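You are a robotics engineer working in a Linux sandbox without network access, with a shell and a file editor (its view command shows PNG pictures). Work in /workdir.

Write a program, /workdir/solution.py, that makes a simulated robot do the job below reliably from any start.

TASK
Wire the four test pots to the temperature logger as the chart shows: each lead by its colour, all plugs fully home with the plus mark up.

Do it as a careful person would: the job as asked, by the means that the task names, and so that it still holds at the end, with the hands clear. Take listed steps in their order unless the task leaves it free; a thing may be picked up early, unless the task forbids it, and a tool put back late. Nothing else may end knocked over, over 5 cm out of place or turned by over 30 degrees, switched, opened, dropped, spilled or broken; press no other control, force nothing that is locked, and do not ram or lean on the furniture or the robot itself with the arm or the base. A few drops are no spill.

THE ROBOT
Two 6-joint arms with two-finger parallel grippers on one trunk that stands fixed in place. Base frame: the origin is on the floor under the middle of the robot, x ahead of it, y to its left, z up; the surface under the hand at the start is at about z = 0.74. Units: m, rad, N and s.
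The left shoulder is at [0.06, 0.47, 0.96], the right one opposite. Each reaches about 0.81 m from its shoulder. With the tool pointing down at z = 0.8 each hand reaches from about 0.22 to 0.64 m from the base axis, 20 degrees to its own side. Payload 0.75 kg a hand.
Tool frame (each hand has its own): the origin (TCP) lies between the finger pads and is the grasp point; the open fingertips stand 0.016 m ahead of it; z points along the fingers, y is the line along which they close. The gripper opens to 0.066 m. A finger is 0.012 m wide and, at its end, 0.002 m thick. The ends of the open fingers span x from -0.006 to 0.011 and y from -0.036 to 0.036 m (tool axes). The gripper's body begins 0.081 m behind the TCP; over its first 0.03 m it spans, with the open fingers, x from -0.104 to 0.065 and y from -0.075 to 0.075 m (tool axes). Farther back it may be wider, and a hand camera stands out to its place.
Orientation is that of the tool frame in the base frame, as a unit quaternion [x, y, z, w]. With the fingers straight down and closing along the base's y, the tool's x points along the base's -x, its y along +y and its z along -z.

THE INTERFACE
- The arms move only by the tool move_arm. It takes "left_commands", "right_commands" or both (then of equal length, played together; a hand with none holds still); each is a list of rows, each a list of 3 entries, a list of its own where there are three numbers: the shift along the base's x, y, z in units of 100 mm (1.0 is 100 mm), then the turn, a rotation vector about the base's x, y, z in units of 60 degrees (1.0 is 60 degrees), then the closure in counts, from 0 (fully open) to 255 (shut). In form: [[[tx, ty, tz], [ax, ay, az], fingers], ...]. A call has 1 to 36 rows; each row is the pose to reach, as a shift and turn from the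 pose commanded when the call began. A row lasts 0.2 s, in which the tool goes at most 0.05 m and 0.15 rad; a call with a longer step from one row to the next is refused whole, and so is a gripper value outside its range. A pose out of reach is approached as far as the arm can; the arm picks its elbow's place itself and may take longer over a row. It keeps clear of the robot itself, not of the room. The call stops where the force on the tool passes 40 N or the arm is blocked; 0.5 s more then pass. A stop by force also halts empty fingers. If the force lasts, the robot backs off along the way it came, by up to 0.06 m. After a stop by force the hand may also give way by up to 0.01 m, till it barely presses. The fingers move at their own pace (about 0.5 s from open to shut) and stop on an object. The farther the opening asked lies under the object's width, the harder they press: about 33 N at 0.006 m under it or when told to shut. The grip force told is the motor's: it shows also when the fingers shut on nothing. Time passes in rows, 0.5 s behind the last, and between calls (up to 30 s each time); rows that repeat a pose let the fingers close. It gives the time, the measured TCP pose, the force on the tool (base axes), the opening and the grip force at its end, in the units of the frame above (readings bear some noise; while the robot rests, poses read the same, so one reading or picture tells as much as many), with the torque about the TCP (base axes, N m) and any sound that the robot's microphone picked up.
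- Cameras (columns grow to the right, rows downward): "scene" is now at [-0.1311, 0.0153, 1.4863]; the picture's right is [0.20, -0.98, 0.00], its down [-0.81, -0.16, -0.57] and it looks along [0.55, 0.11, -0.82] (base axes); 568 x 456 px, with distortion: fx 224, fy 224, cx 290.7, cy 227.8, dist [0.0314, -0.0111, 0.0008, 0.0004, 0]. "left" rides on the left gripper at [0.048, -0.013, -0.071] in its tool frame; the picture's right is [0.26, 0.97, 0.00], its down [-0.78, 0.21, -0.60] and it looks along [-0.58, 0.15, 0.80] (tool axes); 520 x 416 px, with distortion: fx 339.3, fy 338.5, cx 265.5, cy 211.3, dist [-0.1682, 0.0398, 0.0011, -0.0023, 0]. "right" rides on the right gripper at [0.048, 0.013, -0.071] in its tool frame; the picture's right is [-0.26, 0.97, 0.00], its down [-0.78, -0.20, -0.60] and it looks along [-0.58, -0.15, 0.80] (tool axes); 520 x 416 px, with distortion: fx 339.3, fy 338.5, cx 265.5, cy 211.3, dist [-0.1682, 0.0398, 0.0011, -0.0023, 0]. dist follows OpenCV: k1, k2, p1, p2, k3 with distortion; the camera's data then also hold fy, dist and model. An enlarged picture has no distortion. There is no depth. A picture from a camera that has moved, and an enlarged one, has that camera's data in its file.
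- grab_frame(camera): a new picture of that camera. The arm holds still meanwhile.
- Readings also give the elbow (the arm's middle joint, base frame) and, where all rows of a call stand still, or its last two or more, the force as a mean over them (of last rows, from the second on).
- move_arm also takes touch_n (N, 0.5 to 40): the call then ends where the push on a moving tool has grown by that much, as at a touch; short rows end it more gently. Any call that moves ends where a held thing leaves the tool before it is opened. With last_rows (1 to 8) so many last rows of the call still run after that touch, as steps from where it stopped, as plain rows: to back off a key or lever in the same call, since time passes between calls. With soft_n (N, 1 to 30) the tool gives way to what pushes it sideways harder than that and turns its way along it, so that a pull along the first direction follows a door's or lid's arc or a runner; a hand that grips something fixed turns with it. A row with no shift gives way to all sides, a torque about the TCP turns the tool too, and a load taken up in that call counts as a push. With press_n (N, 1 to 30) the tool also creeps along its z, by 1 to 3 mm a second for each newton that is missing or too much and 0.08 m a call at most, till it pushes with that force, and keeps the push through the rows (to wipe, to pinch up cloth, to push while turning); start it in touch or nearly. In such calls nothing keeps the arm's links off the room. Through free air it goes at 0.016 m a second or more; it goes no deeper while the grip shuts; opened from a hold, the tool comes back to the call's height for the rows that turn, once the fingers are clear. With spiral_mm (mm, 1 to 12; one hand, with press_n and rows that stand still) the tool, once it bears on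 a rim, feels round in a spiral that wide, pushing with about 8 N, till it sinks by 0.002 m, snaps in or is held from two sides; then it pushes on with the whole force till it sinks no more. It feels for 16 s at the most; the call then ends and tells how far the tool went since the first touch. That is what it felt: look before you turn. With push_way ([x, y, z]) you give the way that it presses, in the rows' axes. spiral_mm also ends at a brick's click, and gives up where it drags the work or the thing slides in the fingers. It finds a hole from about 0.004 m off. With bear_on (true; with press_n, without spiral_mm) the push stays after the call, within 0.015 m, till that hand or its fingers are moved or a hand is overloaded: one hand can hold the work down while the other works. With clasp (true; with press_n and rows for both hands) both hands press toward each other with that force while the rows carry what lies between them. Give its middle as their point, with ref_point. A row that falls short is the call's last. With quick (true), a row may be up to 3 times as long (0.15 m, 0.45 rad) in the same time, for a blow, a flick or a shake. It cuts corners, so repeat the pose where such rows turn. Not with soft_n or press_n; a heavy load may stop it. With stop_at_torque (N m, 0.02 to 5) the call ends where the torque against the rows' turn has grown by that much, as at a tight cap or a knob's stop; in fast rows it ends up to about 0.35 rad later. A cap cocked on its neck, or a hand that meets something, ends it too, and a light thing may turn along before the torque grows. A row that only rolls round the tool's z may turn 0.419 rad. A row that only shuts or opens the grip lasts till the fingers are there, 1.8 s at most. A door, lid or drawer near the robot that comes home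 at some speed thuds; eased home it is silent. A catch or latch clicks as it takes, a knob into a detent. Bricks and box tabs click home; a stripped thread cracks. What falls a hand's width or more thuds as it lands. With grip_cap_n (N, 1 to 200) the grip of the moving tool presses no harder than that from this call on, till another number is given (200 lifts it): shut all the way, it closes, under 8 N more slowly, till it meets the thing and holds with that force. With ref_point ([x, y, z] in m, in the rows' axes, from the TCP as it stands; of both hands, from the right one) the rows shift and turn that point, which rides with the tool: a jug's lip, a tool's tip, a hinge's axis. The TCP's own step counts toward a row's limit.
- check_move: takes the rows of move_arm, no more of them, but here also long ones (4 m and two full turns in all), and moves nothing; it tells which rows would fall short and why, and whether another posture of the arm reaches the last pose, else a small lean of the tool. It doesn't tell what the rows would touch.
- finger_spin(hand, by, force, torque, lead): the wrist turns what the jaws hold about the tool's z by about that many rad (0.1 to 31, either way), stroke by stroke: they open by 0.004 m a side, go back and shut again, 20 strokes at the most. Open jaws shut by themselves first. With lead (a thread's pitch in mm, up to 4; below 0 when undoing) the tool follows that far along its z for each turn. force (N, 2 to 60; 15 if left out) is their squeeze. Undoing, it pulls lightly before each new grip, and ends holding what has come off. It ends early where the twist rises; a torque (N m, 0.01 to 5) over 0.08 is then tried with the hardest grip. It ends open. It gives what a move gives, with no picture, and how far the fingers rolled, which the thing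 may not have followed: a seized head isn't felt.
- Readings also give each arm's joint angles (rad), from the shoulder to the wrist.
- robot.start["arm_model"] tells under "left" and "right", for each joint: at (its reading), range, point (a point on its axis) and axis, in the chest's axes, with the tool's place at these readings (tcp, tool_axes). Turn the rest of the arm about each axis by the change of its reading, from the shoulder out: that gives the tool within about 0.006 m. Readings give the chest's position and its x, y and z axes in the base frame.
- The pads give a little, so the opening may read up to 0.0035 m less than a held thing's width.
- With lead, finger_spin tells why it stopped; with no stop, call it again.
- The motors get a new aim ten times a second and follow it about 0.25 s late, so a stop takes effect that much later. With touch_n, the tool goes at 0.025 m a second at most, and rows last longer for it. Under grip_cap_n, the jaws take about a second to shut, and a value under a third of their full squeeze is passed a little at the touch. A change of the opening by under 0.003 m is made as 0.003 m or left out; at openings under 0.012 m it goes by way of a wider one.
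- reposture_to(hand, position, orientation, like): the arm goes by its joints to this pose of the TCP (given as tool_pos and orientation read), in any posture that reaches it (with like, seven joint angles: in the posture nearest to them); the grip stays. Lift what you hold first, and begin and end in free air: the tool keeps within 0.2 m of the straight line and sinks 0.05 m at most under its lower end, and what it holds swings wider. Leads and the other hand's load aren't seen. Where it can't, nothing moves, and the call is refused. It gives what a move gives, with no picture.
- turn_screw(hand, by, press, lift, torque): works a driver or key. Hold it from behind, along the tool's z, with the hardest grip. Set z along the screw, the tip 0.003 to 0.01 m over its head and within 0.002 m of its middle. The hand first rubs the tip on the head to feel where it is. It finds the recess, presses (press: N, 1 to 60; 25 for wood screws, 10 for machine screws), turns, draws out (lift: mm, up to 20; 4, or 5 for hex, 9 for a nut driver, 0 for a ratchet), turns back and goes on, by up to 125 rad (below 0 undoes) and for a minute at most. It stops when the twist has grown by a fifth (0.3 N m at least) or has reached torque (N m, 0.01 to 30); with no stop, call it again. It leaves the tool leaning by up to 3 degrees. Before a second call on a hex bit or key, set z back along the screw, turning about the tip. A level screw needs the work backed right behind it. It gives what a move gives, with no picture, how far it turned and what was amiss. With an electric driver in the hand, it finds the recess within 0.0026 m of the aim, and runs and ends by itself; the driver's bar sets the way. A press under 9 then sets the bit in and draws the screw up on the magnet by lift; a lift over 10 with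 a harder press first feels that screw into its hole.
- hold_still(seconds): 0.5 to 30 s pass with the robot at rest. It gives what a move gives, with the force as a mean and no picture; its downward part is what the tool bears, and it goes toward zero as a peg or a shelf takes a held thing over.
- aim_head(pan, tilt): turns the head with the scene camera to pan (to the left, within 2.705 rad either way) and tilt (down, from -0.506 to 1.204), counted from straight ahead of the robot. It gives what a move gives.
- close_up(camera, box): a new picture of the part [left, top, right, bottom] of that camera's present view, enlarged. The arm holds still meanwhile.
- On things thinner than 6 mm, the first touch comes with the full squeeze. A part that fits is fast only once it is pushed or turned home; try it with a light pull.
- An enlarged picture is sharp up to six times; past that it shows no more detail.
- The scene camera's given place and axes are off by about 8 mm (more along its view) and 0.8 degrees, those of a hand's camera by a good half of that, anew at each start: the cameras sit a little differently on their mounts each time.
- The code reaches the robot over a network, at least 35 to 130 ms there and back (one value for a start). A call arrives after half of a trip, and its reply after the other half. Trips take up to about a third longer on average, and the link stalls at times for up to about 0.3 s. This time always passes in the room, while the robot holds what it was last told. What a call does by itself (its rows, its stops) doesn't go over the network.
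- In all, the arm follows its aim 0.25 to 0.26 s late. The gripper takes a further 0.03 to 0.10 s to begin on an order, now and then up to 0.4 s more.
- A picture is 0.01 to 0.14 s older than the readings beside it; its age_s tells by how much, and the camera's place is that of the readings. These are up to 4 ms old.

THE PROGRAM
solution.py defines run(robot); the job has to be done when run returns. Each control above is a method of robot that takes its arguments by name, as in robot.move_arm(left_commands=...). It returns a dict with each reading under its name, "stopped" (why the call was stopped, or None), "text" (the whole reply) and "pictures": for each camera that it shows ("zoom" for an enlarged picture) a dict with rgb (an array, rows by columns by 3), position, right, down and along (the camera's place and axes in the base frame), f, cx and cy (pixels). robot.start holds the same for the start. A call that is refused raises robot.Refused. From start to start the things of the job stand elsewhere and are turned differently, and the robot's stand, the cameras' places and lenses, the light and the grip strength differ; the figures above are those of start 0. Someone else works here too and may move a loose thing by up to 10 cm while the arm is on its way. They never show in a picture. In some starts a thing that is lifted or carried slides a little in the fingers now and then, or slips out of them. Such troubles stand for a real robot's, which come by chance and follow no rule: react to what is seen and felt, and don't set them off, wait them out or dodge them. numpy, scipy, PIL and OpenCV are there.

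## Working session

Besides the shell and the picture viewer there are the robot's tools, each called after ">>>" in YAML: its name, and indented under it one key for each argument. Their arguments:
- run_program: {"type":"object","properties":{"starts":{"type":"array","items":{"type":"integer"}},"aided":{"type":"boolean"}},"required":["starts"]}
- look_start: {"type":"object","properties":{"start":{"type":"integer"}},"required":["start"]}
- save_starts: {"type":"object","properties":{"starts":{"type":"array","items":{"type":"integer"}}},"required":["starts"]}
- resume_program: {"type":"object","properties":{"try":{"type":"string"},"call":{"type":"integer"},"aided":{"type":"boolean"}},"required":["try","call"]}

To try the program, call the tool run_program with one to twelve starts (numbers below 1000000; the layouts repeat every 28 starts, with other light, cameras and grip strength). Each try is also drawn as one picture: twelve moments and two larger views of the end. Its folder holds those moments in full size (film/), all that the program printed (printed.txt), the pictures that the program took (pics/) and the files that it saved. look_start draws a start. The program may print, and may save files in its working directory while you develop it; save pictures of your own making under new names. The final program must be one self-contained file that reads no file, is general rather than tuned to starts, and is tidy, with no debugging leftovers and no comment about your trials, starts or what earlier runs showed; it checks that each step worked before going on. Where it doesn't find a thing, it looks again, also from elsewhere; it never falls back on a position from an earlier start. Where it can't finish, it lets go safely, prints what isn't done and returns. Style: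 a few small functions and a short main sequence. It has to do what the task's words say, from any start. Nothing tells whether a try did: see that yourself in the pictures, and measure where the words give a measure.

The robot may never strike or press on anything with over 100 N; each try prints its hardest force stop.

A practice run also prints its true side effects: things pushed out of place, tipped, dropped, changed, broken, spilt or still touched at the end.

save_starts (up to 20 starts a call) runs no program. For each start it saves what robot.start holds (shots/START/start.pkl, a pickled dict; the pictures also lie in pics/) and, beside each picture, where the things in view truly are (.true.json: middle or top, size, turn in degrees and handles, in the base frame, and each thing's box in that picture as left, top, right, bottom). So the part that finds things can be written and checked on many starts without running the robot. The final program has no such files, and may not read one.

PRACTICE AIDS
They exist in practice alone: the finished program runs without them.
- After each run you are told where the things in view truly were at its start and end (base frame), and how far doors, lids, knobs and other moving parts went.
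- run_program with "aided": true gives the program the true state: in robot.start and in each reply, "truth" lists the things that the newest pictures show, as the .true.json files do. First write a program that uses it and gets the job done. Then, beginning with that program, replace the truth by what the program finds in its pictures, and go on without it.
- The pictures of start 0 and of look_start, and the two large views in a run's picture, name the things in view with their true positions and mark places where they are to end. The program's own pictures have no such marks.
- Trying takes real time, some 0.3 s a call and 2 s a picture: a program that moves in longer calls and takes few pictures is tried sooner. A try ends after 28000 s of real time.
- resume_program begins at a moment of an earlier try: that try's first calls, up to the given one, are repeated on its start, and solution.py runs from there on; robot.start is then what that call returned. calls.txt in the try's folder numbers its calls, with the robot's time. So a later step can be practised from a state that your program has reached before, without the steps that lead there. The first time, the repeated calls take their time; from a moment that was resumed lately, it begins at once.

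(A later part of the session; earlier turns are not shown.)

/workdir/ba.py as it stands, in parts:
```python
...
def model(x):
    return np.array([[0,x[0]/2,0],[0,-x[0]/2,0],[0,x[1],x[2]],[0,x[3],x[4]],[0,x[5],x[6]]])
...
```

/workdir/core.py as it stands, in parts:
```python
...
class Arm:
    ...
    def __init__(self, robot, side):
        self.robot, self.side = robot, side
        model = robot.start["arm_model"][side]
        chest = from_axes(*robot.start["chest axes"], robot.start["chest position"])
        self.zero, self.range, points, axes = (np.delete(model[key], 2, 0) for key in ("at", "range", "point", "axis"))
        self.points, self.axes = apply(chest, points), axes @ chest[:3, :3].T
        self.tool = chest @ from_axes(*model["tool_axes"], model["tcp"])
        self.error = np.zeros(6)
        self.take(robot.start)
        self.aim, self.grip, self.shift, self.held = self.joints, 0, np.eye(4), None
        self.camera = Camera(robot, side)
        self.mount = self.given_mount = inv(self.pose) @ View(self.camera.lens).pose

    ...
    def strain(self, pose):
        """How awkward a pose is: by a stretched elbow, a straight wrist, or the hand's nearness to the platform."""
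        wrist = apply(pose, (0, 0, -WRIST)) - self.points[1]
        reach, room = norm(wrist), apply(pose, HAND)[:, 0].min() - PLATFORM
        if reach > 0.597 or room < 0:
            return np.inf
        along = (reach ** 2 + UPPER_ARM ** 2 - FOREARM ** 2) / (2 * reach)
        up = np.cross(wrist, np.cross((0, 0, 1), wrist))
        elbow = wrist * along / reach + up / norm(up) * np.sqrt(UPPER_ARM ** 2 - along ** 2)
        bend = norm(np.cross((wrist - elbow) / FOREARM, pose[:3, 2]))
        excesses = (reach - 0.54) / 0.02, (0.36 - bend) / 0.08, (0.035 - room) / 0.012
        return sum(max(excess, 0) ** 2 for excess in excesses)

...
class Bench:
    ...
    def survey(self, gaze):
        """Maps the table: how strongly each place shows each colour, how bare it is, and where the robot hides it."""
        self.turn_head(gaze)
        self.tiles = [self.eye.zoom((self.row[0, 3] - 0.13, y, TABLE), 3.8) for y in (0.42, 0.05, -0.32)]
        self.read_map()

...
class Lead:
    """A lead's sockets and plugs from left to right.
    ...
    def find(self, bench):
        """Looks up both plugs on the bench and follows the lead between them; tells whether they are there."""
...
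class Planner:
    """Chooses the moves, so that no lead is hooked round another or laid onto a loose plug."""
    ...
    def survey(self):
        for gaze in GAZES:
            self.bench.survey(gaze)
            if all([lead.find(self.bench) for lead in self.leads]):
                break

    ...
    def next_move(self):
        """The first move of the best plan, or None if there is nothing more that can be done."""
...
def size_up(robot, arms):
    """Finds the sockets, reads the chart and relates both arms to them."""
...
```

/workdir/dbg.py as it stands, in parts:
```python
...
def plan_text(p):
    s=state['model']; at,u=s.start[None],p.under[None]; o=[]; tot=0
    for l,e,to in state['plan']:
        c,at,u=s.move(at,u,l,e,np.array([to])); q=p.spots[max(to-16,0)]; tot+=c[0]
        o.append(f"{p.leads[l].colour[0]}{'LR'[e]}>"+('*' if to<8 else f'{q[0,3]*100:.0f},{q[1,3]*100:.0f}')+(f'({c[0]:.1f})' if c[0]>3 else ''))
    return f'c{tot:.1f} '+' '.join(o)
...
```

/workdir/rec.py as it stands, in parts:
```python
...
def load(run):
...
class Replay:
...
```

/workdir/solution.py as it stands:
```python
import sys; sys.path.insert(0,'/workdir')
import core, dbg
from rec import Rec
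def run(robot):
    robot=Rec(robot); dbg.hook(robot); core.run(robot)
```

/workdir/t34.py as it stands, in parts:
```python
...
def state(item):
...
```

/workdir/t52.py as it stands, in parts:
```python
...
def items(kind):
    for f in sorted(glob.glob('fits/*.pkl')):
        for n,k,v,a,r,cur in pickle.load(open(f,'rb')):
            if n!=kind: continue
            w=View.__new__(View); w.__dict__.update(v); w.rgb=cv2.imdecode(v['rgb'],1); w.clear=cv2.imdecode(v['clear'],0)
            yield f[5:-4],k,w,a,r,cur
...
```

```bash
cd /workdir; grep -B5 -A1 "REPOSTURE.*can't" runs/046_start553/log.txt | grep -v FAILED | cut -c1-170; head -3 runs/046_start553/refused.txt | cut -c1-700; grep -E "PLAN" runs/046_start553/log.txt | cut -c1-170 | head -20
```

```text
#135 MOVE purple CH 2 from [477. -58.] 0 to socket
#135  pick left purple 36 tip 1.8
#137    plug [2.3 1.1 0.2] 3 q [0.75, -0.64, 1.09]
#139    plug [ 0.4 -0.  -0.2] 0 q [0.51, -0.61, 1.21]
#142    plug [-0.7  0.   0.6] 0 q [0.57, -0.63, 1.14]
#143    REPOSTURE [0.56, -0.63, 1.14, 1.34] [ 1.5 -1.5 12.3] can't reach its goal
--
#150 PLAN [] n11 c18.7 pL>* gL>31,2 gR>44,-4 gL>* gR>* pR>* oL>35,32 oR>31,2 oL>31,10 oR>* oL>*
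#150 MOVE purple CH 2 from [477. -58.] 0 to socket
#150  pick left purple 33 tip 1.8
#152    plug [2.4 1.7 0.1] 4 q [0.68, -0.57, 1.13]
#154    plug [ 0.1 -0.3 -0.2] 0 q [0.46, -0.54, 1.23]
#156    REPOSTURE [0.5, -0.55, 1.2, 1.26] [ 1.5  1.4 14.6] can't reach its goal
--
#163 MOVE purple CH 2 from [477. -58.] 0 to socket
#163  pick left purple 36 tip 1.8
#165    plug [2.2 1.5 0.3] 4 q [0.73, -0.64, 1.1]
#167    plug [ 0.1 -0.5 -0.4] 0 q [0.54, -0.61, 1.19]
#170    plug [-0.1  0.  -0. ] 0 q [0.54, -0.62, 1.16]
#171    REPOSTURE [0.59, -0.63, 1.13, 1.36] [-1.9  4.4  4.2] can't reach its goal
--
#178 PLAN [] n11 c19.5 pL>*(3.4) gL>31,2 gR>44,-4 gL>* gR>* pR>* oL>35,32 oR>31,2 oL>31,10 oR>* oL>*
#178 MOVE purple CH 2 from [475. -56.] 0 to socket
#178  pick left purple 30 tip 1.8
#180    plug [3.9 2.9 0.1] 4 q [0.61, -0.51, 1.18]
#182    plug [ 0.3 -0.6 -0.2] 0 q [0.45, -0.49, 1.26]
#184    REPOSTURE [0.44, -0.48, 1.26, 1.2] [ 2.9  2.  26.4] can't reach its goal
--
#191  pick left purple 33 tip 1.8
#193    plug [4.  2.4 0.4] 4 q [0.69, -0.57, 1.13]
#195    plug [ 0.4 -0.5 -0.5] 0 q [0.48, -0.55, 1.23]
#198    plug [-0.6 -0.  -0.4] 0 q [0.54, -0.56, 1.17]
#201    creep 2 [ -2.6   3.4 -18.4] [-0.1  1.1 -0.7] [ 3.6 -8.1  1.9]
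#202    REPOSTURE [0.54, -0.56, 1.14, 1.31] [-0.1 -4.1 14.9] can't reach its goal
--
#234 MOVE purple CH 2 from [475. -56.] 0 to socket
#234  pick left purple 36 tip 1.8
#236    plug [4.1 2.1 0.3] 4 q [0.79, -0.65, 1.07]
#238    plug [ 0.  -0.2 -0.3] 0 q [0.58, -0.62, 1.18]
#241    plug [ 0.  -0.1 -0.1] 0 q [0.55, -0.63, 1.15]
#243    REPOSTURE [0.59, -0.63, 1.13, 1.36] [0.6 0.2 7.9] can't reach its goal
143 reposture_to {'hand': 'left', 'like': [1.041333007608772, 1.2694533466782647, 0.0, 0.5103497151171763, -0.5099446038544, 1.1793893725343256, 1.2889848163376265], 'position': [0.46042436307309853, -0.035748297410103186, 0.756568749844208], 'orientation': [-0.04539932111579542, 0.9653646690453004, 0.01400625023341532, 0.25654196996920703]} it found no way there; nothing moved
156 reposture_to {'hand': 'left', 'like': [1.025735603289387, 1.292166485309099, 0.0, 0.42204739441108485, -0.4452176432651629, 1.2410111103766497, 1.2229054367772803], 'position': [0.4621566844940317, -0.036233385836473786, 0.764416418723652], 'orientation': [-0.04447981992894622, 0.9713631248704739, 0.010731501590722817, 0.23315243969250032]} it found no way there; nothing moved
171 reposture_to {'hand': 'left', 'like': [1.0408425643851655, 1.2721811139930415, 0.0, 0.5069648862297627, -0.5152780469686203, 1.1704888469517774, 1.2948470493355364], 'position': [0.46216729192538897, -0.03707343246884248, 0.756676600256168], 'orientation': [-0.046575627799542586, 0.9643422423858784, 0.009985559674900623, 0.260336395925029]} it found no way there; nothing moved
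#26 PLAN [] n14 c22.0 yR>* oR>31,22 yL>* pL>* gL>31,2 gR>44,-4 gL>* gR>* oL>35,32 pR>* oR>31,2 oL>31,10 oR>* oL>*
#66 PLAN [p<y] n13 c20.2 oR>31,22 yL>* pL>* gL>31,2 gR>44,-4 gL>* gR>* pR>* oL>35,32 oR>31,2 oL>31,10 oR>* oL>*
#91 PLAN [p<y] n12 c19.4 yL>* pL>* gL>31,2 gR>44,-4 gL>* gR>* pR>* oL>35,32 oR>31,2 oL>31,10 oR>* oL>*
#135 PLAN [] n11 c18.3 pL>* gL>31,2 gR>44,-4 gL>* gR>* pR>* oL>35,32 oR>31,2 oL>31,10 oR>* oL>*
#150 PLAN [] n11 c18.7 pL>* gL>31,2 gR>44,-4 gL>* gR>* pR>* oL>35,32 oR>31,2 oL>31,10 oR>* oL>*
#163 PLAN [] n11 c19.3 pL>*(3.2) gL>31,2 gR>44,-4 gL>* gR>* pR>* oL>35,32 oR>31,2 oL>31,10 oR>* oL>*
#178 PLAN [] n11 c19.5 pL>*(3.4) gL>31,2 gR>44,-4 gL>* gR>* pR>* oL>35,32 oR>31,2 oL>31,10 oR>* oL>*
#191 PLAN [] n11 c20.0 pL>*(3.9) gL>31,2 gR>44,-4 gL>* gR>* pR>* oL>35,32 oR>31,2 oL>31,10 oR>* oL>*
#209 PLAN [] n13 c20.5 pR>44,-12 pL>40,-2 pL>* gL>31,6 gR>44,-4 gL>* gR>* pR>* oL>35,32 oR>31,2 oL>31,10 oR>* oL>*
#234 PLAN [] n11 c18.1 pL>* gL>31,6 gR>44,-4 gL>* gR>* pR>* oL>35,32 oR>31,2 oL>31,10 oR>* oL>*
#250 PLAN [] n11 c18.5 pL>* gL>31,6 gR>44,-4 gL>* gR>* pR>* oL>35,32 oR>31,2 oL>31,10 oR>* oL>*
#298 PLAN [y<p] n10 c16.9 gL>31,6 gR>44,-4 gL>* gR>* pR>* oL>35,32 oR>31,2 oL>31,10 oR>* oL>*
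#321 PLAN [y<p] n9 c14.8 gR>44,-4 gL>* gR>* pR>* oL>35,32 oR>31,2 oL>31,10 oR>* oL>*
#343 PLAN [y<p,p<g] n8 c13.0 gL>* gR>* oL>35,32 pR>* oR>31,2 oL>31,10 oR>* oL>*
#389 PLAN [y<g,y<p,p<g] n7 c10.9 gR>* pR>* oL>35,32 oR>31,2 oL>31,10 oR>* oL>*
#434 PLAN [y<g,y<p,p<g] n6 c9.8 pR>* oL>35,28 oR>31,-2 oL>35,4 oR>* oL>*
#481 PLAN [y<g,y<p] n5 c8.2 oL>35,28 oR>31,-2 oL>35,4 oR>* oL>*
#508 PLAN [y<g,y<p] n4 c7.0 oR>31,-2 oL>35,4 oR>* oL>*
#533 PLAN [y<g,y<p] n3 c5.1 oL>35,4 oR>* oL>*
#559 PLAN [y<g,y<p] n2 c3.2 oR>* oL>*
```

```bash
cd /workdir && python - <<'E'
import rec,numpy as np,re
np.set_printoptions(precision=2,suppress=True,linewidth=200)
R=rec.load('046_start553')
print(R[0][2]['arm_model']['left']['range'])
for n in (143,156,171,184,202,243):
    t=R[n][2]['text']; print(n,[l for l in t.split('\n') if 'reach' in l][:2], np.array(R[n][2]['left_joint angles']), R[n][2]['left_elbow'])
E
grep -A14 "#250 MOVE" runs/046_start553/log.txt | cut -c1-150; cat runs/046_start5*/refused.txt | python -c "
import sys,re
for l in sys.stdin: print([round(float(x),2) for x in re.search(r'like.: \[(.*?)\]',l)[1].split(',')], l[-45:-1])"
```

```text
[[-3.05433, 3.05433], [-1.81514, 1.22173], [0.0, 0.0], [0.03491, 3.10669], [-3.05433, 3.05433], [-1.8326, 2.19911], [-3.05433, 3.05433]]
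143 ['left hand out of reach, approached as far as the arm can: row 3 (row 3: joint 2 at its end (1 is at the shoulder); short by 0.003 m and 0.0 rad)'] [ 1.04  1.23  0.    0.55 -0.52  1.16  1.3 ] [0.213, 0.209, 1.003]
156 ['left hand out of reach, approached as far as the arm can: row 1 (row 1: joint 2 at its end (1 is at the shoulder); short by 0.008 m and 0.0 rad)'] [ 1.02  1.24  0.    0.49 -0.44  1.22  1.22] [0.2181, 0.2122, 1.002]
171 ['left hand out of reach, approached as far as the arm can: row 2 (row 2: joint 2 at its end (1 is at the shoulder); short by 0.005 m and 0.0 rad)'] [ 1.04  1.23  0.    0.58 -0.52  1.15  1.31] [0.213, 0.2089, 1.0039]
184 ['left hand out of reach, approached as far as the arm can: row 1 (row 1: joint 2 at its end (1 is at the shoulder); short by 0.012 m and 0.017 rad)'] [ 1.    1.23  0.    0.43 -0.38  1.28  1.16] [0.223, 0.215, 1.004]
202 ['left hand out of reach, approached as far as the arm can: row 1 (row 1: joint 2 at its end (1 is at the shoulder); short by 0.008 m and 0.0 rad)'] [ 1.02  1.24  0.    0.53 -0.45  1.16  1.26] [0.2179, 0.2122, 1.001]
243 ['left hand out of reach, approached as far as the arm can: row 1 (row 1: joint 2 at its end (1 is at the shoulder); short by 0.007 m and 0.0 rad)'] [ 1.04  1.23  0.    0.58 -0.52  1.15  1.32] [0.2142, 0.2089, 1.004]
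#250 MOVE purple CH 2 from [475. -54.] 0 to socket
#250  pick left purple 33 tip 1.8
#252    plug [3.3 1.7 0.2] 3 q [0.77, -0.58, 1.1]
#254    plug [ 0.3 -0.5 -0.3] 0 q [0.54, -0.55, 1.2]
#257    plug [-0.5 -0.2  0.6] 0 q [0.54, -0.57, 1.17]
#262    creep 4 [-0.5  2.8 -3.5] [ -2.5   2.5 -11.5] [-10.1  15.7   2.5]
#266    creep 4 [ -2.5   2.5 -23.5] [-1.  -0.9  0.7] [  4.7 -10.    6.1]
#268   held [-0.9  0.5  0.5] [ 0.7 -0.1  0.5] gap 0.0239
#268  plug_in CH 2
#270    sock 5 [0.2 2.  0.8] [-0.4  0.2  0.4] at [-89.6 -14.3   3. ] [ 0.2 -0.6 -0.2]
#272    holes [ 1.2 -0.6 -1.1] at [-62.3   0.5  -0.5] [ 0.1  0.3 -0.1]
#274    holes [ 0.7 -0.  -0.1] at [-42.   -0.    0.6] [ 0.   0.2 -0. ]
#276    holes [ 0.6 -0.3 -0.4] at [-30.4   0.    0.1] [-0.3 -0.1  0.4]
#278    holes none at [-21.1   0.6   1.3] [-0.  -0.1 -0. ]
#287   entered [-11.1  -0.3  -0.7] [ 0.5  0.5 -0.1] [-13.4  12.8   2.6] held [-0.8  0.4  0.4] [ 0.9 -0.4  0.4] q [1.22, -0.62, 0.78]
[1.03, 1.28, 0.0, 0.46, -0.47, 1.2, 1.25] 63588]} it found no way there; nothing moved
[1.01, 1.32, 0.0, 0.36, -0.4, 1.27, 1.19] 79465]} it found no way there; nothing moved
[1.02, 1.28, 0.0, 0.46, -0.47, 1.2, 1.25] 94957]} it found no way there; nothing moved
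[1.01, 1.31, 0.0, 0.32, -0.39, 1.32, 1.16] 26164]} it found no way there; nothing moved
[1.02, 1.29, 0.0, 0.44, -0.47, 1.22, 1.26] 42026]} it found no way there; nothing moved
[1.03, 1.3, 0.0, 0.43, -0.47, 1.23, 1.26] 86306]} it found no way there; nothing moved
[1.04, 1.27, 0.0, 0.51, -0.51, 1.18, 1.29] 20703]} it found no way there; nothing moved
[1.03, 1.29, 0.0, 0.42, -0.45, 1.24, 1.22] 50032]} it found no way there; nothing moved
[1.04, 1.27, 0.0, 0.51, -0.52, 1.17, 1.29] 25029]} it found no way there; nothing moved
[1.01, 1.32, 0.0, 0.35, -0.38, 1.29, 1.17] 61366]} it found no way there; nothing moved
[1.02, 1.26, 0.0, 0.53, -0.46, 1.15, 1.28] 77242]} it found no way there; nothing moved
[1.04, 1.27, 0.0, 0.53, -0.51, 1.18, 1.29] 08177]} it found no way there; nothing moved
```

```bash
cd /workdir && cat > t62.py <<'E'
# postures: greatest shoulder lift / least elbow in picks that worked, from the records (no picture decoding)
import glob,pickle,numpy as np,re,sys
np.set_printoptions(precision=2,suppress=True,linewidth=200)
rows=[]
for f in sorted(glob.glob('runs/04[126]_*/rec.pkl')):
    with open(f,'rb') as h:
        n=-1
        while True:
            try: e=pickle.load(h)
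            except EOFError: break
            n+=1
            if e[0]!='move_arm': continue
            side='left' if 'left_commands' in e[1] else 'right'
            r=e[2]; q=r[side+'_joint angles']
            rows.append((f[5:17],n,side,q,'out of reach' in r['text'],r[side+'_tool_pos'],r[side+'_elbow']))
pickle.dump(rows,open('/tmp/post.pkl','wb'))
Q=np.array([r[3] for r in rows]); F=np.array([r[4] for r in rows])
for lo in np.arange(0.9,1.4,0.03):
    m=(Q[:,1]>=lo)&(Q[:,1]<lo+0.03)
    if m.any(): print(round(lo,2),m.sum(),F[m].sum(),'elbow',Q[m,3].min().round(2),np.median(Q[m,3]).round(2),'yaw',abs(Q[m,0]).min().round(2),abs(Q[m,0]).max().round(2))
for r in rows:
    if r[4]: print(r[0],r[1],r[2],np.array(r[3]),np.array(r[5]),np.array(r[6]))
E
time python t62.py
```

```text
0.9 418 0 elbow 0.87 1.11 yaw 0.81 1.33
0.93 301 0 elbow 0.76 1.07 yaw 0.82 1.3
0.96 252 0 elbow 0.79 1.02 yaw 0.82 1.3
0.99 251 0 elbow 0.74 0.96 yaw 0.9 1.29
1.02 198 0 elbow 0.66 0.9 yaw 0.91 1.3
1.05 155 0 elbow 0.72 0.84 yaw 0.91 1.3
1.08 80 0 elbow 0.69 0.79 yaw 0.92 1.29
1.11 45 0 elbow 0.49 0.68 yaw 0.91 1.33
1.14 37 0 elbow 0.52 0.64 yaw 0.92 1.26
1.17 43 0 elbow 0.52 0.64 yaw 0.91 1.33
1.2 37 5 elbow 0.24 0.5 yaw 1.01 1.33
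1.23 53 10 elbow 0.43 0.51 yaw 1.0 1.18
041_start394 311 left [ 0.52 -0.1   0.    2.7   0.71  0.01 -0.48] [0.31 0.33 0.84] [0.09 0.46 1.26]
041_start394 327 left [ 0.72  0.18  0.    2.47  1.07 -0.01 -0.67] [0.32 0.24 0.81] [0.14 0.4  1.25]
041_start394 540 right [ 1.14  1.23  0.    0.58 -0.69  1.15  1.39] [0.43 0.06 0.77] [ 0.19 -0.2   1.  ]
041_start394 900 right [ 0.34 -0.06  0.    2.62  0.97  0.01 -0.53] [ 0.36 -0.36  0.85] [ 0.1  -0.46  1.26]
041_start401 182 left [ 0.5  -0.12  0.    2.57  1.77 -0.03 -1.29] [0.36 0.31 0.88] [0.08 0.46 1.26]
041_start401 227 left [ 0.33 -0.04  0.    2.78 -0.8   0.01  1.29] [0.29 0.39 0.8 ] [0.1  0.46 1.26]
041_start401 239 left [ 0.56 -0.09  0.    2.63  1.03  0.03 -0.69] [0.32 0.3  0.85] [0.09 0.45 1.26]
041_start405 205 left [ 0.16  0.1   0.    2.48  0.04  0.02 -0.06] [0.41 0.41 0.83] [0.15 0.46 1.25]
041_start409 245 left [ 0.36  0.19  0.    2.44  0.29 -0.01 -0.15] [0.4  0.34 0.81] [0.17 0.43 1.24]
041_start475 27 left [ 0.15 -0.34  0.    2.85  0.85  0.03 -0.37] [0.31 0.43 0.86] [0.02 0.48 1.26]
041_start475 294 left [-0.18 -0.25  0.    2.81  0.62  0.03 -0.38] [0.31 0.51 0.84] [0.04 0.47 1.27]
042_start393 73 right [ 0.42 -0.12  0.    2.66  0.65  0.03 -0.36] [ 0.33 -0.34  0.85] [ 0.08 -0.46  1.26]
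042_start393 95 right [ 0.39 -0.17  0.    2.64  1.64 -0.03 -1.14] [ 0.36 -0.35  0.87] [ 0.07 -0.47  1.27]
042_start393 101 right [ 0.37 -0.1   0.    2.64  0.97  0.02 -0.58] [ 0.35 -0.35  0.85] [ 0.09 -0.46  1.26]
042_start410 500 left [ 1.18  1.24  0.    0.47 -0.14  1.56  1.76] [ 0.3  -0.05  0.76] [0.17 0.19 1.  ]
042_start410 503 left [ 1.18  1.23  0.    0.24 -0.14  1.79  1.7 ] [ 0.31 -0.05  0.84] [0.17 0.19 1.  ]
042_start503 27 left [ 0.12 -0.36  0.    2.86  0.74  0.03 -0.28] [0.3  0.44 0.86] [0.01 0.48 1.26]
042_start503 291 left [ 0.36 -0.03  0.    2.75 -0.74  0.02  1.19] [0.29 0.38 0.8 ] [0.11 0.45 1.26]
042_start503 445 left [ 0.37 -0.13  0.    2.72  0.52  0.02 -0.4 ] [0.32 0.37 0.84] [0.08 0.46 1.26]
046_start525 210 left [ 1.02  1.23  0.    0.51 -0.47  1.19  1.26] [ 0.47 -0.04  0.78] [0.22 0.21 1.  ]
046_start525 223 left [ 1.01  1.23  0.    0.46 -0.39  1.24  1.19] [ 0.46 -0.04  0.79] [0.22 0.21 1.  ]
046_start525 236 left [ 1.03  1.23  0.    0.51 -0.47  1.19  1.27] [ 0.47 -0.04  0.78] [0.22 0.21 1.  ]
046_start525 246 left [ 1.01  1.24  0.    0.44 -0.4   1.27  1.16] [ 0.46 -0.03  0.79] [0.22 0.21 1.  ]
046_start525 259 left [ 1.03  1.23  0.    0.48 -0.46  1.21  1.25] [ 0.47 -0.04  0.78] [0.22 0.21 1.  ]
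046_start525 321 left [ 1.03  1.23  0.    0.49 -0.47  1.21  1.26] [ 0.47 -0.04  0.78] [0.22 0.21 1.  ]
046_start525 499 left [ 0.71 -0.14  0.    2.51  2.19 -0.05 -1.66] [0.34 0.24 0.9 ] [0.07 0.46 1.26]
046_start553 143 left [ 1.04  1.23  0.    0.55 -0.52  1.16  1.3 ] [ 0.46 -0.04  0.77] [0.21 0.21 1.  ]
046_start553 156 left [ 1.02  1.24  0.    0.49 -0.44  1.22  1.22] [ 0.46 -0.03  0.78] [0.22 0.21 1.  ]
046_start553 171 left [ 1.04  1.23  0.    0.58 -0.52  1.15  1.31] [ 0.46 -0.03  0.76] [0.21 0.21 1.  ]
046_start553 184 left [ 1.    1.23  0.    0.43 -0.38  1.28  1.16] [ 0.47 -0.03  0.79] [0.22 0.21 1.  ]
046_start553 202 left [ 1.02  1.24  0.    0.53 -0.45  1.16  1.26] [ 0.46 -0.04  0.76] [0.22 0.21 1.  ]
046_start553 243 left [ 1.04  1.23  0.    0.58 -0.52  1.15  1.32] [ 0.46 -0.03  0.76] [0.21 0.21 1.  ]
real	0m2.641s
user	0m0.742s
sys	0m1.139s
```

```bash
cd /workdir && cp core.py core_q.py && grep -n "\.range" core.py; python - <<'E'
s=open('core.py').read()
old='''        """How awkward a pose is: by a stretched elbow, a straight wrist, or the hand's nearness to the platform."""
'''
new='''        """How awkward a pose is: by a stretched or low elbow, a straight wrist, or a hand near the platform."""
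'''
assert old in s; s=s.replace(old,new)
old='''        excesses = (reach - 0.54) / 0.02, (0.36 - bend) / 0.08, (0.035 - room) / 0.012
'''
new='''        excesses = (reach - 0.54) / 0.02, (0.07 - elbow[2]) / 0.005, (0.36 - bend) / 0.08, (0.035 - room) / 0.012
'''
assert old in s; s=s.replace(old,new)
old='''        self.zero, self.range, points, axes = (np.delete(model[key], 2, 0) for key in ("at", "range", "point", "axis"))
'''
new='''        self.zero, points, axes = (np.delete(model[key], 2, 0) for key in ("at", "point", "axis"))
'''
assert old in s; s=s.replace(old,new)
open('core.py','w').write(s)
E
cat > t63.py <<'E'
# for recorded picks with a low elbow: predicted rise and strain
import pickle,numpy as np,re,rec,core,collections
from core import *
np.set_printoptions(precision=3,suppress=True,linewidth=200)
rows=pickle.load(open('/tmp/post.pkl','rb'))
top=collections.defaultdict(list)
for run,n,side,q,f,tool,elbow in rows:
    if q[1]>1.1: top[run,side,n//40].append((q[1],n,f,tool,elbow[2]-0.96))
for k,v in top.items(): m=max(v); print(k[0],'L',int(k[0][9:])%28,k[1],m[1],m[0],any(x[2] for x in v),np.array(m[3]),round(m[4],3))
E
python t63.py
```

```text
500:        self.zero, self.range, points, axes = (np.delete(model[key], 2, 0) for key in ("at", "range", "point", "axis"))
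041_start394 L 2 right 540 1.232 True [0.432 0.062 0.775] 0.044
041_start394 L 2 right 685 1.115 False [0.373 0.051 0.763] 0.079
041_start394 L 2 right 858 1.157 False [0.332 0.158 0.761] 0.066
041_start394 L 2 left 949 1.216 False [ 0.324 -0.103  0.763] 0.048
041_start404 L 12 left 221 1.173 False [0.516 0.007 0.792] 0.062
041_start409 L 17 left 503 1.185 False [ 0.3   -0.068  0.756] 0.058
041_start475 L 27 right 234 1.18 False [0.409 0.016 0.759] 0.059
042_start392 L 0 right 159 1.194 False [0.362 0.026 0.763] 0.055
042_start392 L 0 right 160 1.194 False [0.361 0.025 0.758] 0.055
042_start403 L 11 left 252 1.131 False [0.512 0.01  0.791] 0.074
042_start410 L 18 left 501 1.239 True [ 0.305 -0.05   0.765] 0.042
042_start417 L 25 right 39 1.108 False [0.449 0.02  0.758] 0.081
042_start417 L 25 right 41 1.119 False [0.45  0.022 0.758] 0.078
042_start422 L 2 left 443 1.103 False [ 0.299 -0.057  0.756] 0.082
042_start437 L 17 right 206 1.117 False [0.384 0.025 0.757] 0.078
042_start437 L 17 left 338 1.168 False [ 0.306 -0.055  0.758] 0.063
042_start503 L 27 right 239 1.136 False [0.406 0.001 0.776] 0.072
042_start503 L 27 right 245 1.185 False [0.405 0.005 0.759] 0.058
042_start503 L 27 left 341 1.112 False [ 0.298 -0.058  0.759] 0.079
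046_start525 L 21 left 212 1.236 True [ 0.466 -0.036  0.775] 0.042
046_start525 L 21 left 248 1.237 True [ 0.464 -0.035  0.79 ] 0.042
046_start525 L 21 left 318 1.225 False [ 0.466 -0.036  0.79 ] 0.046
046_start525 L 21 left 323 1.234 True [ 0.465 -0.034  0.775] 0.043
046_start525 L 21 right 546 1.19 False [0.343 0.051 0.756] 0.056
046_start553 L 21 left 158 1.236 True [ 0.464 -0.035  0.779] 0.042
046_start553 L 21 left 199 1.237 True [ 0.467 -0.039  0.783] 0.042
046_start553 L 21 left 204 1.241 True [ 0.465 -0.035  0.765] 0.041
046_start553 L 21 left 266 1.237 True [ 0.465 -0.032  0.753] 0.042
046_start557 L 25 right 87 1.114 False [ 0.511 -0.001  0.791] 0.079
```

```bash
cd /workdir && cat > t64.py <<'E'
# first plan of a recorded run, with the old and the new strain
import sys,rec,core,core_q,numpy as np,os,dbg
os.makedirs('/tmp/rp',exist_ok=True)
for run in sys.argv[1:]:
    R=rec.Replay(run)
    try:
        arms=[core.Arm(R,s) for s in ('left','right')]
        bench=core.size_up(R,arms); leads=[core.Lead(bench,c) for c in bench.chart]
        bench.survey(core.GAZES[0]); [l.find(bench) for l in leads]
    except SystemExit as e: print(run,e); continue
    new=core.Arm.strain; bp=core.best_plan; out=[]
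    def best_plan(m,*a): r=bp(m,*a); dbg.state.update(model=m,plan=r); return r
    core.best_plan=best_plan
    for f in (core_q.Arm.strain,new):
        core.Arm.strain=f
        p=core.Planner(arms,bench,leads); p.next_move(); out.append(dbg.plan_text(p))
    core.best_plan=bp
    print(run,'L',int(run[9:])%28,'same' if out[0].split()[1:]==out[1].split()[1:] else '\n  '+'\n  '.join(out),flush=True)
E
(timeout 500 python t64.py 046_start553 046_start529 042_start410 042_start392 042_start393 042_start403 042_start416 042_start417 042_start418 042_start422 042_start437 > /tmp/a.txt 2>&1 &
timeout 500 python t64.py 041_start394 041_start395 041_start396 041_start399 041_start401 041_start402 041_start404 041_start405 041_start409 041_start475 > /tmp/b.txt 2>&1; wait); cat /tmp/a.txt /tmp/b.txt
```

```text
046_start553 L 21 
  c22.0 yR>* oR>31,22 yL>* pL>* gL>31,2 gR>44,-4 gL>* gR>* oL>35,32 pR>* oR>31,2 oL>31,10 oR>* oL>*
  c23.6 pR>44,-12 yR>* oR>31,22 yL>* pL>44,-4 pL>* gL>31,6 gR>44,-4 gL>* gR>* oL>35,32 pR>* oR>31,2 oL>31,10 oR>* oL>*
046_start529 L 25 same
042_start410 L 18 same
042_start392 L 0 same
042_start393 L 1 same
042_start403 L 11 same
042_start416 L 24 same
042_start417 L 25 same
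042_start418 L 26 same
042_start422 L 2 same
042_start437 L 17 same
041_start394 L 2 same
041_start395 L 3 same
041_start396 L 4 same
041_start399 L 7 same
041_start401 L 9 same
041_start402 L 10 same
041_start404 L 12 same
041_start405 L 13 same
041_start409 L 17 same
041_start475 L 27 same
```

```bash
cd /workdir && cp core.py core_r.py && cp core.py solution.py && awk 'length>120' solution.py | wc -l; python -c "import solution"
```

```text
0
```

>>> run_program:
  starts: [532,534,535,544,549,550,555,559,581,585]

```text
start 532: the program ran to its end; ended at 1338 s after 1111 calls; force stops 10, the hardest at 40 N; side effects: none; picture: runs/047_start532/film.png
truly, at the start (base frame, m): yellow lead middle [0.346, 0.286, 0.742]; yellow plug middle [0.456, 0.306, 0.746], turned -98.0 degrees; yellow plug middle [0.446, 0.237, 0.746], turned -98.0 degrees; green lead middle [0.266, -0.255, 0.742]; green plug middle [0.352, -0.184, 0.746], turned -69.0 degrees; green plug middle [0.378, -0.249, 0.746], turned -69.0 degrees; orange lead middle [0.263, 0.395, 0.743]; orange plug middle [0.344, 0.465, 0.746], turned -60.0 degrees; orange plug middle [0.355, 0.433, 0.746], turned -52.0 degrees; purple lead middle [0.365, 0.081, 0.742]; purple plug middle [0.476, 0.094, 0.746], turned -102.0 degrees; purple plug middle [0.462, 0.026, 0.746], turned -102.0 degrees
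truly, at the end (base frame, m): yellow lead middle [0.419, 0.221, 0.754]; yellow plug middle [0.512, 0.39, 0.78], turned -90.0 degrees; yellow plug middle [0.512, 0.056, 0.78], turned -92.0 degrees; green lead middle [0.405, 0.214, 0.756]; green plug middle [0.512, 0.276, 0.78], turned -91.0 degrees; green plug middle [0.512, 0.155, 0.78], turned -90.0 degrees; orange lead middle [0.405, -0.056, 0.756]; orange plug middle [0.512, 0.005, 0.78], turned -90.0 degrees; orange plug middle [0.512, -0.115, 0.78], turned -90.0 degrees; purple lead middle [0.42, -0.047, 0.754]; purple plug middle [0.512, 0.105, 0.78], turned -90.0 degrees; purple plug middle [0.512, -0.229, 0.78], turned -93.0 degrees
trying again: the left arm stopped in row 1 (left hand): the force on the tool passed its limit at 40 N (the readings are from after the stop); the commanded pose is now the measured one
trying again: the orange plug did not go into CH 4
trying again: the left arm can't reach its goal
all eight plugs are home

start 534: the program ran to its end; ended at 924 s after 653 calls; force stops 1, the hardest at 40 N; side effects: none; picture: runs/047_start534/film.png
truly, at the start (base frame, m): yellow lead middle [0.321, 0.152, 0.742]; yellow plug middle [0.424, 0.196, 0.746], turned -85.0 degrees; yellow plug middle [0.43, 0.126, 0.746], turned -85.0 degrees; green lead middle [0.301, -0.284, 0.743]; green plug middle [0.413, -0.288, 0.746], turned -110.0 degrees; green plug middle [0.389, -0.353, 0.746], turned -110.0 degrees; orange lead middle [0.254, 0.356, 0.742]; orange plug middle [0.365, 0.351, 0.746], turned -111.0 degrees; orange plug middle [0.34, 0.285, 0.746], turned -111.0 degrees; purple lead middle [0.343, -0.147, 0.743]; purple plug middle [0.432, -0.079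, 0.746], turned -72.0 degrees; purple plug middle [0.454, -0.146, 0.746], turned -72.0 degrees
truly, at the end (base frame, m): yellow lead middle [0.42, 0.173, 0.754]; yellow plug middle [0.512, 0.341, 0.78], turned -91.0 degrees; yellow plug middle [0.512, 0.006, 0.78], turned -91.0 degrees; green lead middle [0.405, 0.165, 0.755]; green plug middle [0.512, 0.226, 0.78], turned -91.0 degrees; green plug middle [0.512, 0.106, 0.78], turned -91.0 degrees; orange lead middle [0.405, -0.106, 0.756]; orange plug middle [0.512, -0.045, 0.78], turned -90.0 degrees; orange plug middle [0.512, -0.165, 0.78], turned -90.0 degrees; purple lead middle [0.42, -0.109, 0.754]; purple plug middle [0.512, 0.056, 0.78], turned -91.0 degrees; purple plug middle [0.512, -0.28, 0.78], turned -91.0 degrees
all eight plugs are home

start 535: the program ran to its end; ended at 997 s after 772 calls; force stops 0; side effects: none; picture: runs/047_start535/film.png
truly, at the start (base frame, m): yellow lead middle [0.382, 0.254, 0.743]; yellow plug middle [0.492, 0.279, 0.746], turned -95.0 degrees; yellow plug middle [0.481, 0.211, 0.746], turned -91.0 degrees; green lead middle [0.278, -0.241, 0.742]; green plug middle [0.383, -0.201, 0.746], turned -88.0 degrees; green plug middle [0.385, -0.271, 0.746], turned -88.0 degrees; orange lead middle [0.35, 0.359, 0.743]; orange plug middle [0.427, 0.435, 0.746], turned -66.0 degrees; orange plug middle [0.467, 0.373, 0.747], turned -67.0 degrees; purple lead middle [0.32, -0.047, 0.742]; purple plug middle [0.43, -0.068, 0.746], turned -119.0 degrees; purple plug middle [0.396, -0.129, 0.746], turned -119.0 degrees
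truly, at the end (base frame, m): yellow lead middle [0.42, 0.171, 0.754]; yellow plug middle [0.512, 0.34, 0.78], turned -90.0 degrees; yellow plug middle [0.512, 0.005, 0.78], turned -91.0 degrees; green lead middle [0.405, 0.163, 0.756]; green plug middle [0.512, 0.226, 0.78], turned -91.0 degrees; green plug middle [0.512, 0.105, 0.78], turned -90.0 degrees; orange lead middle [0.405, -0.108, 0.756]; orange plug middle [0.512, -0.046, 0.78], turned -89.0 degrees; orange plug middle [0.512, -0.165, 0.78], turned -90.0 degrees; purple lead middle [0.42, -0.111, 0.754]; purple plug middle [0.512, 0.055, 0.78], turned -90.0 degrees; purple plug middle [0.512, -0.28, 0.78], turned -89.0 degrees
all eight plugs are home

start 544: the program ran to its end; ended at 1051 s after 778 calls; force stops 3, the hardest at 40 N; side effects: none; picture: runs/047_start544/film.png
truly, at the start (base frame, m): yellow lead middle [0.258, 0.158, 0.744]; yellow plug middle [0.363, 0.192, 0.746], turned -88.0 degrees; yellow plug middle [0.364, 0.122, 0.746], turned -89.0 degrees; green lead middle [0.263, -0.296, 0.742]; green plug middle [0.344, -0.22, 0.746], turned -65.0 degrees; green plug middle [0.373, -0.284, 0.746], turned -65.0 degrees; orange lead middle [0.23, 0.335, 0.739]; orange plug middle [0.335, 0.364, 0.746], turned -92.0 degrees; orange plug middle [0.337, 0.288, 0.746], turned -94.0 degrees; purple lead middle [0.344, -0.052, 0.742]; purple plug middle [0.455, -0.061, 0.746], turned -113.0 degrees; purple plug middle [0.428, -0.126, 0.746], turned -113.0 degrees
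truly, at the end (base frame, m): yellow lead middle [0.42, 0.176, 0.754]; yellow plug middle [0.512, 0.34, 0.78], turned -91.0 degrees; yellow plug middle [0.512, 0.005, 0.78], turned -90.0 degrees; green lead middle [0.405, 0.167, 0.756]; green plug middle [0.512, 0.225, 0.78], turned -91.0 degrees; green plug middle [0.512, 0.105, 0.78], turned -90.0 degrees; orange lead middle [0.405, -0.105, 0.756]; orange plug middle [0.512, -0.045, 0.78], turned -91.0 degrees; orange plug middle [0.512, -0.165, 0.78], turned -90.0 degrees; purple lead middle [0.42, -0.11, 0.754]; purple plug middle [0.512, 0.055, 0.78], turned -90.0 degrees; purple plug middle [0.512, -0.28, 0.78], turned -90.0 degrees
trying again: the yellow plug sits badly in the fingers
all eight plugs are home

start 549: the program ran to its end; ended at 892 s after 624 calls; force stops 0; side effects: none; picture: runs/047_start549/film.png
truly, at the start (base frame, m): yellow lead middle [0.338, 0.21, 0.743]; yellow plug middle [0.403, 0.3, 0.746], turned -54.0 degrees; yellow plug middle [0.444, 0.243, 0.746], turned -54.0 degrees; green lead middle [0.355, -0.249, 0.742]; green plug middle [0.465, -0.228, 0.746], turned -98.0 degrees; green plug middle [0.455, -0.298, 0.746], turned -98.0 degrees; orange lead middle [0.313, 0.431, 0.742]; orange plug middle [0.424, 0.436, 0.746], turned -106.0 degrees; orange plug middle [0.405, 0.369, 0.746], turned -106.0 degrees; purple lead middle [0.364, 0.142, 0.743]; purple plug middle [0.474, 0.13, 0.746], turned -115.0 degrees; purple plug middle [0.445, 0.066, 0.746], turned -115.0 degrees
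truly, at the end (base frame, m): yellow lead middle [0.42, 0.221, 0.754]; yellow plug middle [0.511, 0.391, 0.78], turned -92.0 degrees; yellow plug middle [0.512, 0.055, 0.78], turned -90.0 degrees; green lead middle [0.405, 0.213, 0.755]; green plug middle [0.512, 0.275, 0.78], turned -90.0 degrees; green plug middle [0.512, 0.156, 0.78], turned -91.0 degrees; orange lead middle [0.405, -0.051, 0.756]; orange plug middle [0.512, 0.006, 0.78], turned -91.0 degrees; orange plug middle [0.512, -0.115, 0.78], turned -90.0 degrees; purple lead middle [0.42, -0.06, 0.754]; purple plug middle [0.512, 0.106, 0.78], turned -91.0 degrees; purple plug middle [0.512, -0.23, 0.78], turned -90.0 degrees
all eight plugs are home

start 550: the program ran to its end; ended at 831 s after 607 calls; force stops 2, the hardest at 40 N; side effects: none; picture: runs/047_start550/film.png
truly, at the start (base frame, m): yellow lead middle [0.271, 0.189, 0.743]; yellow plug middle [0.381, 0.204, 0.747], turned -97.0 degrees; yellow plug middle [0.369, 0.137, 0.746], turned -99.0 degrees; green lead middle [0.26, -0.351, 0.742]; green plug middle [0.348, -0.282, 0.746], turned -70.0 degrees; green plug middle [0.371, -0.348, 0.746], turned -70.0 degrees; orange lead middle [0.294, 0.3, 0.743]; orange plug middle [0.4, 0.341, 0.746], turned -88.0 degrees; orange plug middle [0.402, 0.271, 0.746], turned -88.0 degrees; purple lead middle [0.29, 0.065, 0.745]; purple plug middle [0.409, 0.046, 0.746], turned -128.0 degrees; purple plug middle [0.366, -0.009, 0.746], turned -128.0 degrees; wiring chart middle [0.797, 0.129, 0.903], turned -93.0 degrees
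truly, at the end (base frame, m): yellow lead middle [0.419, 0.176, 0.756]; yellow plug middle [0.512, 0.34, 0.78], turned -91.0 degrees; yellow plug middle [0.512, 0.006, 0.78], turned -92.0 degrees; green lead middle [0.405, 0.165, 0.756]; green plug middle [0.512, 0.226, 0.78], turned -91.0 degrees; green plug middle [0.512, 0.105, 0.78], turned -91.0 degrees; orange lead middle [0.405, -0.1, 0.754]; orange plug middle [0.512, -0.045, 0.78], turned -90.0 degrees; orange plug middle [0.512, -0.165, 0.78], turned -90.0 degrees; purple lead middle [0.417, -0.115, 0.757]; purple plug middle [0.512, 0.055, 0.78], turned -91.0 degrees; purple plug middle [0.512, -0.28, 0.78], turned -90.0 degrees
trying again: the left arm stopped in row 2 (left hand): the force on the tool passed its limit at 40 N (the readings are from after the stop); the commanded pose is now the measured one
all eight plugs are home

start 555: the program ran to its end; ended at 914 s after 606 calls; force stops 0; side effects: none; picture: runs/047_start555/film.png
truly, at the start (base frame, m): yellow lead middle [0.341, 0.173, 0.742]; yellow plug middle [0.452, 0.169, 0.746], turned -111.0 degrees; yellow plug middle [0.427, 0.103, 0.746], turned -111.0 degrees; green lead middle [0.316, -0.211, 0.742]; green plug middle [0.427, -0.214, 0.746], turned -110.0 degrees; green plug middle [0.403, -0.279, 0.746], turned -110.0 degrees; orange lead middle [0.366, 0.437, 0.742]; orange plug middle [0.476, 0.455, 0.746], turned -99.0 degrees; orange plug middle [0.465, 0.386, 0.746], turned -99.0 degrees; purple lead middle [0.338, 0.006, 0.743]; purple plug middle [0.444, 0.037, 0.746], turned -92.0 degrees; purple plug middle [0.442, -0.033, 0.746], turned -92.0 degrees
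truly, at the end (base frame, m): yellow lead middle [0.42, 0.172, 0.754]; yellow plug middle [0.512, 0.34, 0.78], turned -90.0 degrees; yellow plug middle [0.512, 0.006, 0.78], turned -91.0 degrees; green lead middle [0.405, 0.168, 0.755]; green plug middle [0.511, 0.226, 0.78], turned -91.0 degrees; green plug middle [0.512, 0.105, 0.78], turned -90.0 degrees; orange lead middle [0.404, -0.105, 0.756]; orange plug middle [0.512, -0.045, 0.78], turned -90.0 degrees; orange plug middle [0.511, -0.165, 0.78], turned -90.0 degrees; purple lead middle [0.42, -0.109, 0.754]; purple plug middle [0.512, 0.056, 0.78], turned -91.0 degrees; purple plug middle [0.512, -0.28, 0.78], turned -90.0 degrees
all eight plugs are home

start 559: the program ran to its end; ended at 781 s after 572 calls; force stops 0; side effects: none; picture: runs/047_start559/film.png
truly, at the start (base frame, m): yellow lead middle [0.279, 0.213, 0.742]; yellow plug middle [0.387, 0.189, 0.746], turned -121.0 degrees; yellow plug middle [0.351, 0.129, 0.746], turned -121.0 degrees; green lead middle [0.326, -0.31, 0.742]; green plug middle [0.436, -0.291, 0.746], turned -99.0 degrees; green plug middle [0.426, -0.361, 0.746], turned -99.0 degrees; orange lead middle [0.235, 0.335, 0.74]; orange plug middle [0.331, 0.393, 0.746], turned -77.0 degrees; orange plug middle [0.345, 0.324, 0.747], turned -74.0 degrees; purple lead middle [0.333, 0.086, 0.742]; purple plug middle [0.442, 0.062, 0.746], turned -121.0 degrees; purple plug middle [0.406, 0.002, 0.746], turned -121.0 degrees
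truly, at the end (base frame, m): yellow lead middle [0.42, 0.171, 0.754]; yellow plug middle [0.512, 0.34, 0.78], turned -90.0 degrees; yellow plug middle [0.512, 0.005, 0.78], turned -90.0 degrees; green lead middle [0.405, 0.164, 0.755]; green plug middle [0.512, 0.225, 0.78], turned -91.0 degrees; green plug middle [0.512, 0.106, 0.78], turned -91.0 degrees; orange lead middle [0.405, -0.106, 0.756]; orange plug middle [0.512, -0.045, 0.78], turned -90.0 degrees; orange plug middle [0.512, -0.165, 0.78], turned -90.0 degrees; purple lead middle [0.42, -0.109, 0.753]; purple plug middle [0.512, 0.055, 0.78], turned -90.0 degrees; purple plug middle [0.512, -0.28, 0.78], turned -90.0 degrees
all eight plugs are home

start 581: the program ran to its end; ended at 808 s after 599 calls; force stops 0; side effects: none; picture: runs/047_start581/film.png
truly, at the start (base frame, m): yellow lead middle [0.283, 0.165, 0.742]; yellow plug middle [0.391, 0.193, 0.746], turned -94.0 degrees; yellow plug middle [0.387, 0.123, 0.746], turned -94.0 degrees; green lead middle [0.315, -0.264, 0.742]; green plug middle [0.384, -0.177, 0.746], turned -57.0 degrees; green plug middle [0.422, -0.235, 0.746], turned -57.0 degrees; orange lead middle [0.357, 0.379, 0.742]; orange plug middle [0.46, 0.422, 0.746], turned -86.0 degrees; orange plug middle [0.466, 0.352, 0.746], turned -86.0 degrees; purple lead middle [0.358, -0.081, 0.742]; purple plug middle [0.464, -0.049, 0.746], turned -88.0 degrees; purple plug middle [0.467, -0.119, 0.746], turned -88.0 degrees
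truly, at the end (base frame, m): yellow lead middle [0.42, 0.172, 0.754]; yellow plug middle [0.512, 0.34, 0.78], turned -91.0 degrees; yellow plug middle [0.512, 0.005, 0.78], turned -90.0 degrees; green lead middle [0.404, 0.167, 0.755]; green plug middle [0.511, 0.225, 0.78], turned -90.0 degrees; green plug middle [0.511, 0.106, 0.78], turned -91.0 degrees; orange lead middle [0.404, -0.105, 0.755]; orange plug middle [0.512, -0.045, 0.78], turned -90.0 degrees; orange plug middle [0.512, -0.165, 0.78], turned -90.0 degrees; purple lead middle [0.419, -0.109, 0.754]; purple plug middle [0.512, 0.055, 0.78], turned -90.0 degrees; purple plug middle [0.512, -0.28, 0.78], turned -90.0 degrees
trying again: the left arm can't reach its goal
all eight plugs are home

start 585: the program ran to its end; ended at 716 s after 521 calls; force stops 1, the hardest at 40 N; side effects: none; picture: runs/047_start585/film.png
truly, at the start (base frame, m): yellow lead middle [0.345, 0.065, 0.743]; yellow plug middle [0.452, 0.099, 0.746], turned -90.0 degrees; yellow plug middle [0.451, 0.029, 0.747], turned -90.0 degrees; green lead middle [0.249, -0.315, 0.742]; green plug middle [0.361, -0.313, 0.746], turned -107.0 degrees; green plug middle [0.34, -0.38, 0.746], turned -107.0 degrees; orange lead middle [0.289, 0.262, 0.742]; orange plug middle [0.401, 0.256, 0.746], turned -111.0 degrees; orange plug middle [0.375, 0.191, 0.746], turned -111.0 degrees; purple lead middle [0.349, -0.069, 0.743]; purple plug middle [0.46, -0.073, 0.746], turned -111.0 degrees; purple plug middle [0.436, -0.138, 0.746], turned -111.0 degrees
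truly, at the end (base frame, m): yellow lead middle [0.421, 0.119, 0.754]; yellow plug middle [0.512, 0.29, 0.78], turned -90.0 degrees; yellow plug middle [0.512, -0.045, 0.78], turned -90.0 degrees; green lead middle [0.405, 0.117, 0.755]; green plug middle [0.512, 0.175, 0.78], turned -90.0 degrees; green plug middle [0.512, 0.055, 0.78], turned -91.0 degrees; orange lead middle [0.404, -0.155, 0.756]; orange plug middle [0.511, -0.095, 0.78], turned -90.0 degrees; orange plug middle [0.512, -0.215, 0.78], turned -89.0 degrees; purple lead middle [0.42, -0.162, 0.754]; purple plug middle [0.512, 0.005, 0.78], turned -90.0 degrees; purple plug middle [0.511, -0.33, 0.78], turned -90.0 degrees
all eight plugs are home
```

```bash
cd /workdir && cat > t65.py <<'E'
import glob,sys,json,itertools
from PIL import Image
for run in sys.argv[1:]:
    fs=sorted(glob.glob(f'runs/{run}/pics/*_zoom.png'),key=lambda f:int(f.split('/')[-1].split('_')[0]))
    L=[(int(f.split('/')[-1].split('_')[0]),Image.open(f).size[0]==568) for f in fs]
    g=[[n for n,_ in v] for k,v in itertools.groupby(L,key=lambda x:x[1]) if not k]
    print(run,' '.join(f'{x[0]}:{len(x)}' if len(x)>9 else str(len(x)) for x in g[1:]))
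E
python t65.py $(ls runs | grep -E "^04[3457]")
```

```text
043_start504 4 9 5 4 4 9 9 9 4 9 9 4 4 4 9 9
043_start505 9 4 9 5 4 219:12 4 318:12 387:12 9 4 4 9 9
043_start506 4 9 4 9 4 9 9 5 4 4 9 9 4 4 9 9
043_start507 4 9 4 4 4 9 9 3 4 4 9 4 4 9 9 4 4 9 9
043_start508 4 9 4 9 9 4 4 292:12 4 9 9 4 4 9 9
043_start509 4 4 96:12 4 9 238:18 4 9 4 4 3 9 9 4 4 630:12 9
043_start510 9 4 4 9 4 9 9 4 4 4 4 9 9 4 4 9 9
043_start511 4 4 4 4 9 9 9 4 4 9 9 9 4 4 4 9 9
043_start512 9 4 4 141:12 9 4 289:12 4 4 416:12 480:12 4 4 9 640:12
043_start513 9 4 9 4 4 4 4 4 4 4 9 9 9 4 4 4 9 9 9
044_start514 4 5 4 4 4 4 9 4 9 4 4 4 9 9 4 4 9 9 9 9
044_start515 4 4 9 4 4 9 9 4 4 4 9 4 4 9 9 4 4 9 9
044_start516 4 9 9 9 4 4 286:12 9 9 4 4 4 9 9
044_start517 4 9 3 5 4 9 4 4 4 9 4 9 4 4 4 9 9 4 4 9 9
044_start518 9 4 9 4 9 9 4 4 354:10 4 4 4 9 9 4 4 4 9 689:12
044_start519 4 4 9 4 4 9 9 4 4 4 9 4 4 9 9 4 4 9 9
044_start520 4 4 9 9 9 4 9 4 4 4 9 9 4 4 4 9 9
044_start521 4 9 4 4 4 9 4 9 9 4 9 9 4 4 4 9 9
044_start522 4 9 9 4 4 4 4 9 9 4 4 4 4 4 9 9 4 4 9 9
045_start523 4 4 95:12 9 9 4 4 9 4 4 9 9 4 4 4 4 608:12 9
045_start524 34:18 4 4 200:12 4 9 9 4 4 4 9 9 4 4 9 677:12
045_start525 9 4 121:12 2 1 2 1 4 4 4 2 4 9 9 4 4 4 9 9 4 4 9 9
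045_start526 9 4 4 9 9 4 9 4 4 4 9 9 4 4 9 9
045_start527 4 9 117:24 9 9 4 4 9 4 4 4 4 9 9 4 4 9 9
045_start528 9 4 4 9 9 9 4 4 4 9 4 4 9 4 559:12 9
045_start529 4 9 9 9 4 4 262:18 4 3 3 3 5 3 5 5
045_start530 4 4 9 4 4 4 4 4 4 4 9 9 9 4 4 9 565:10 4 9 9
045_start531 4 9 9 4 4 9 9 4 4 4 9 9 4 4 9 9
047_start532 35:12 4 4 4 9 5 274:12 340:12 419:12 4 522:12 9 4 4 4 715:24 9 929:23 1120:10
047_start534 9 4 4 9 4 4 4 9 9 4 4 4 4 9 9 4 4 9 9
047_start535 9 4 4 4 9 4 255:12 4 4 4 404:12 4 494:18 591:12 4 4 713:12 9
047_start544 4 4 4 9 175:14 9 9 4 4 9 4 4 4 554:12 618:12 4 4 9 9
047_start549 4 4 4 9 4 9 9 4 9 4 9 9 4 4 4 9 9
047_start550 4 9 4 4 4 4 4 9 9 9 4 4 9 9 4 9 9
047_start555 4 4 9 4 9 9 4 4 4 9 9 9 4 4 4 9 9
047_start559 4 4 9 9 9 9 4 4 4 9 9 4 4 9 9
047_start581 9 4 9 3 9 4 4 9 9 9 4 4 4 513:12 578:12
047_start585 4 9 9 9 4 4 266:12 9 9 4 4 9 9
```

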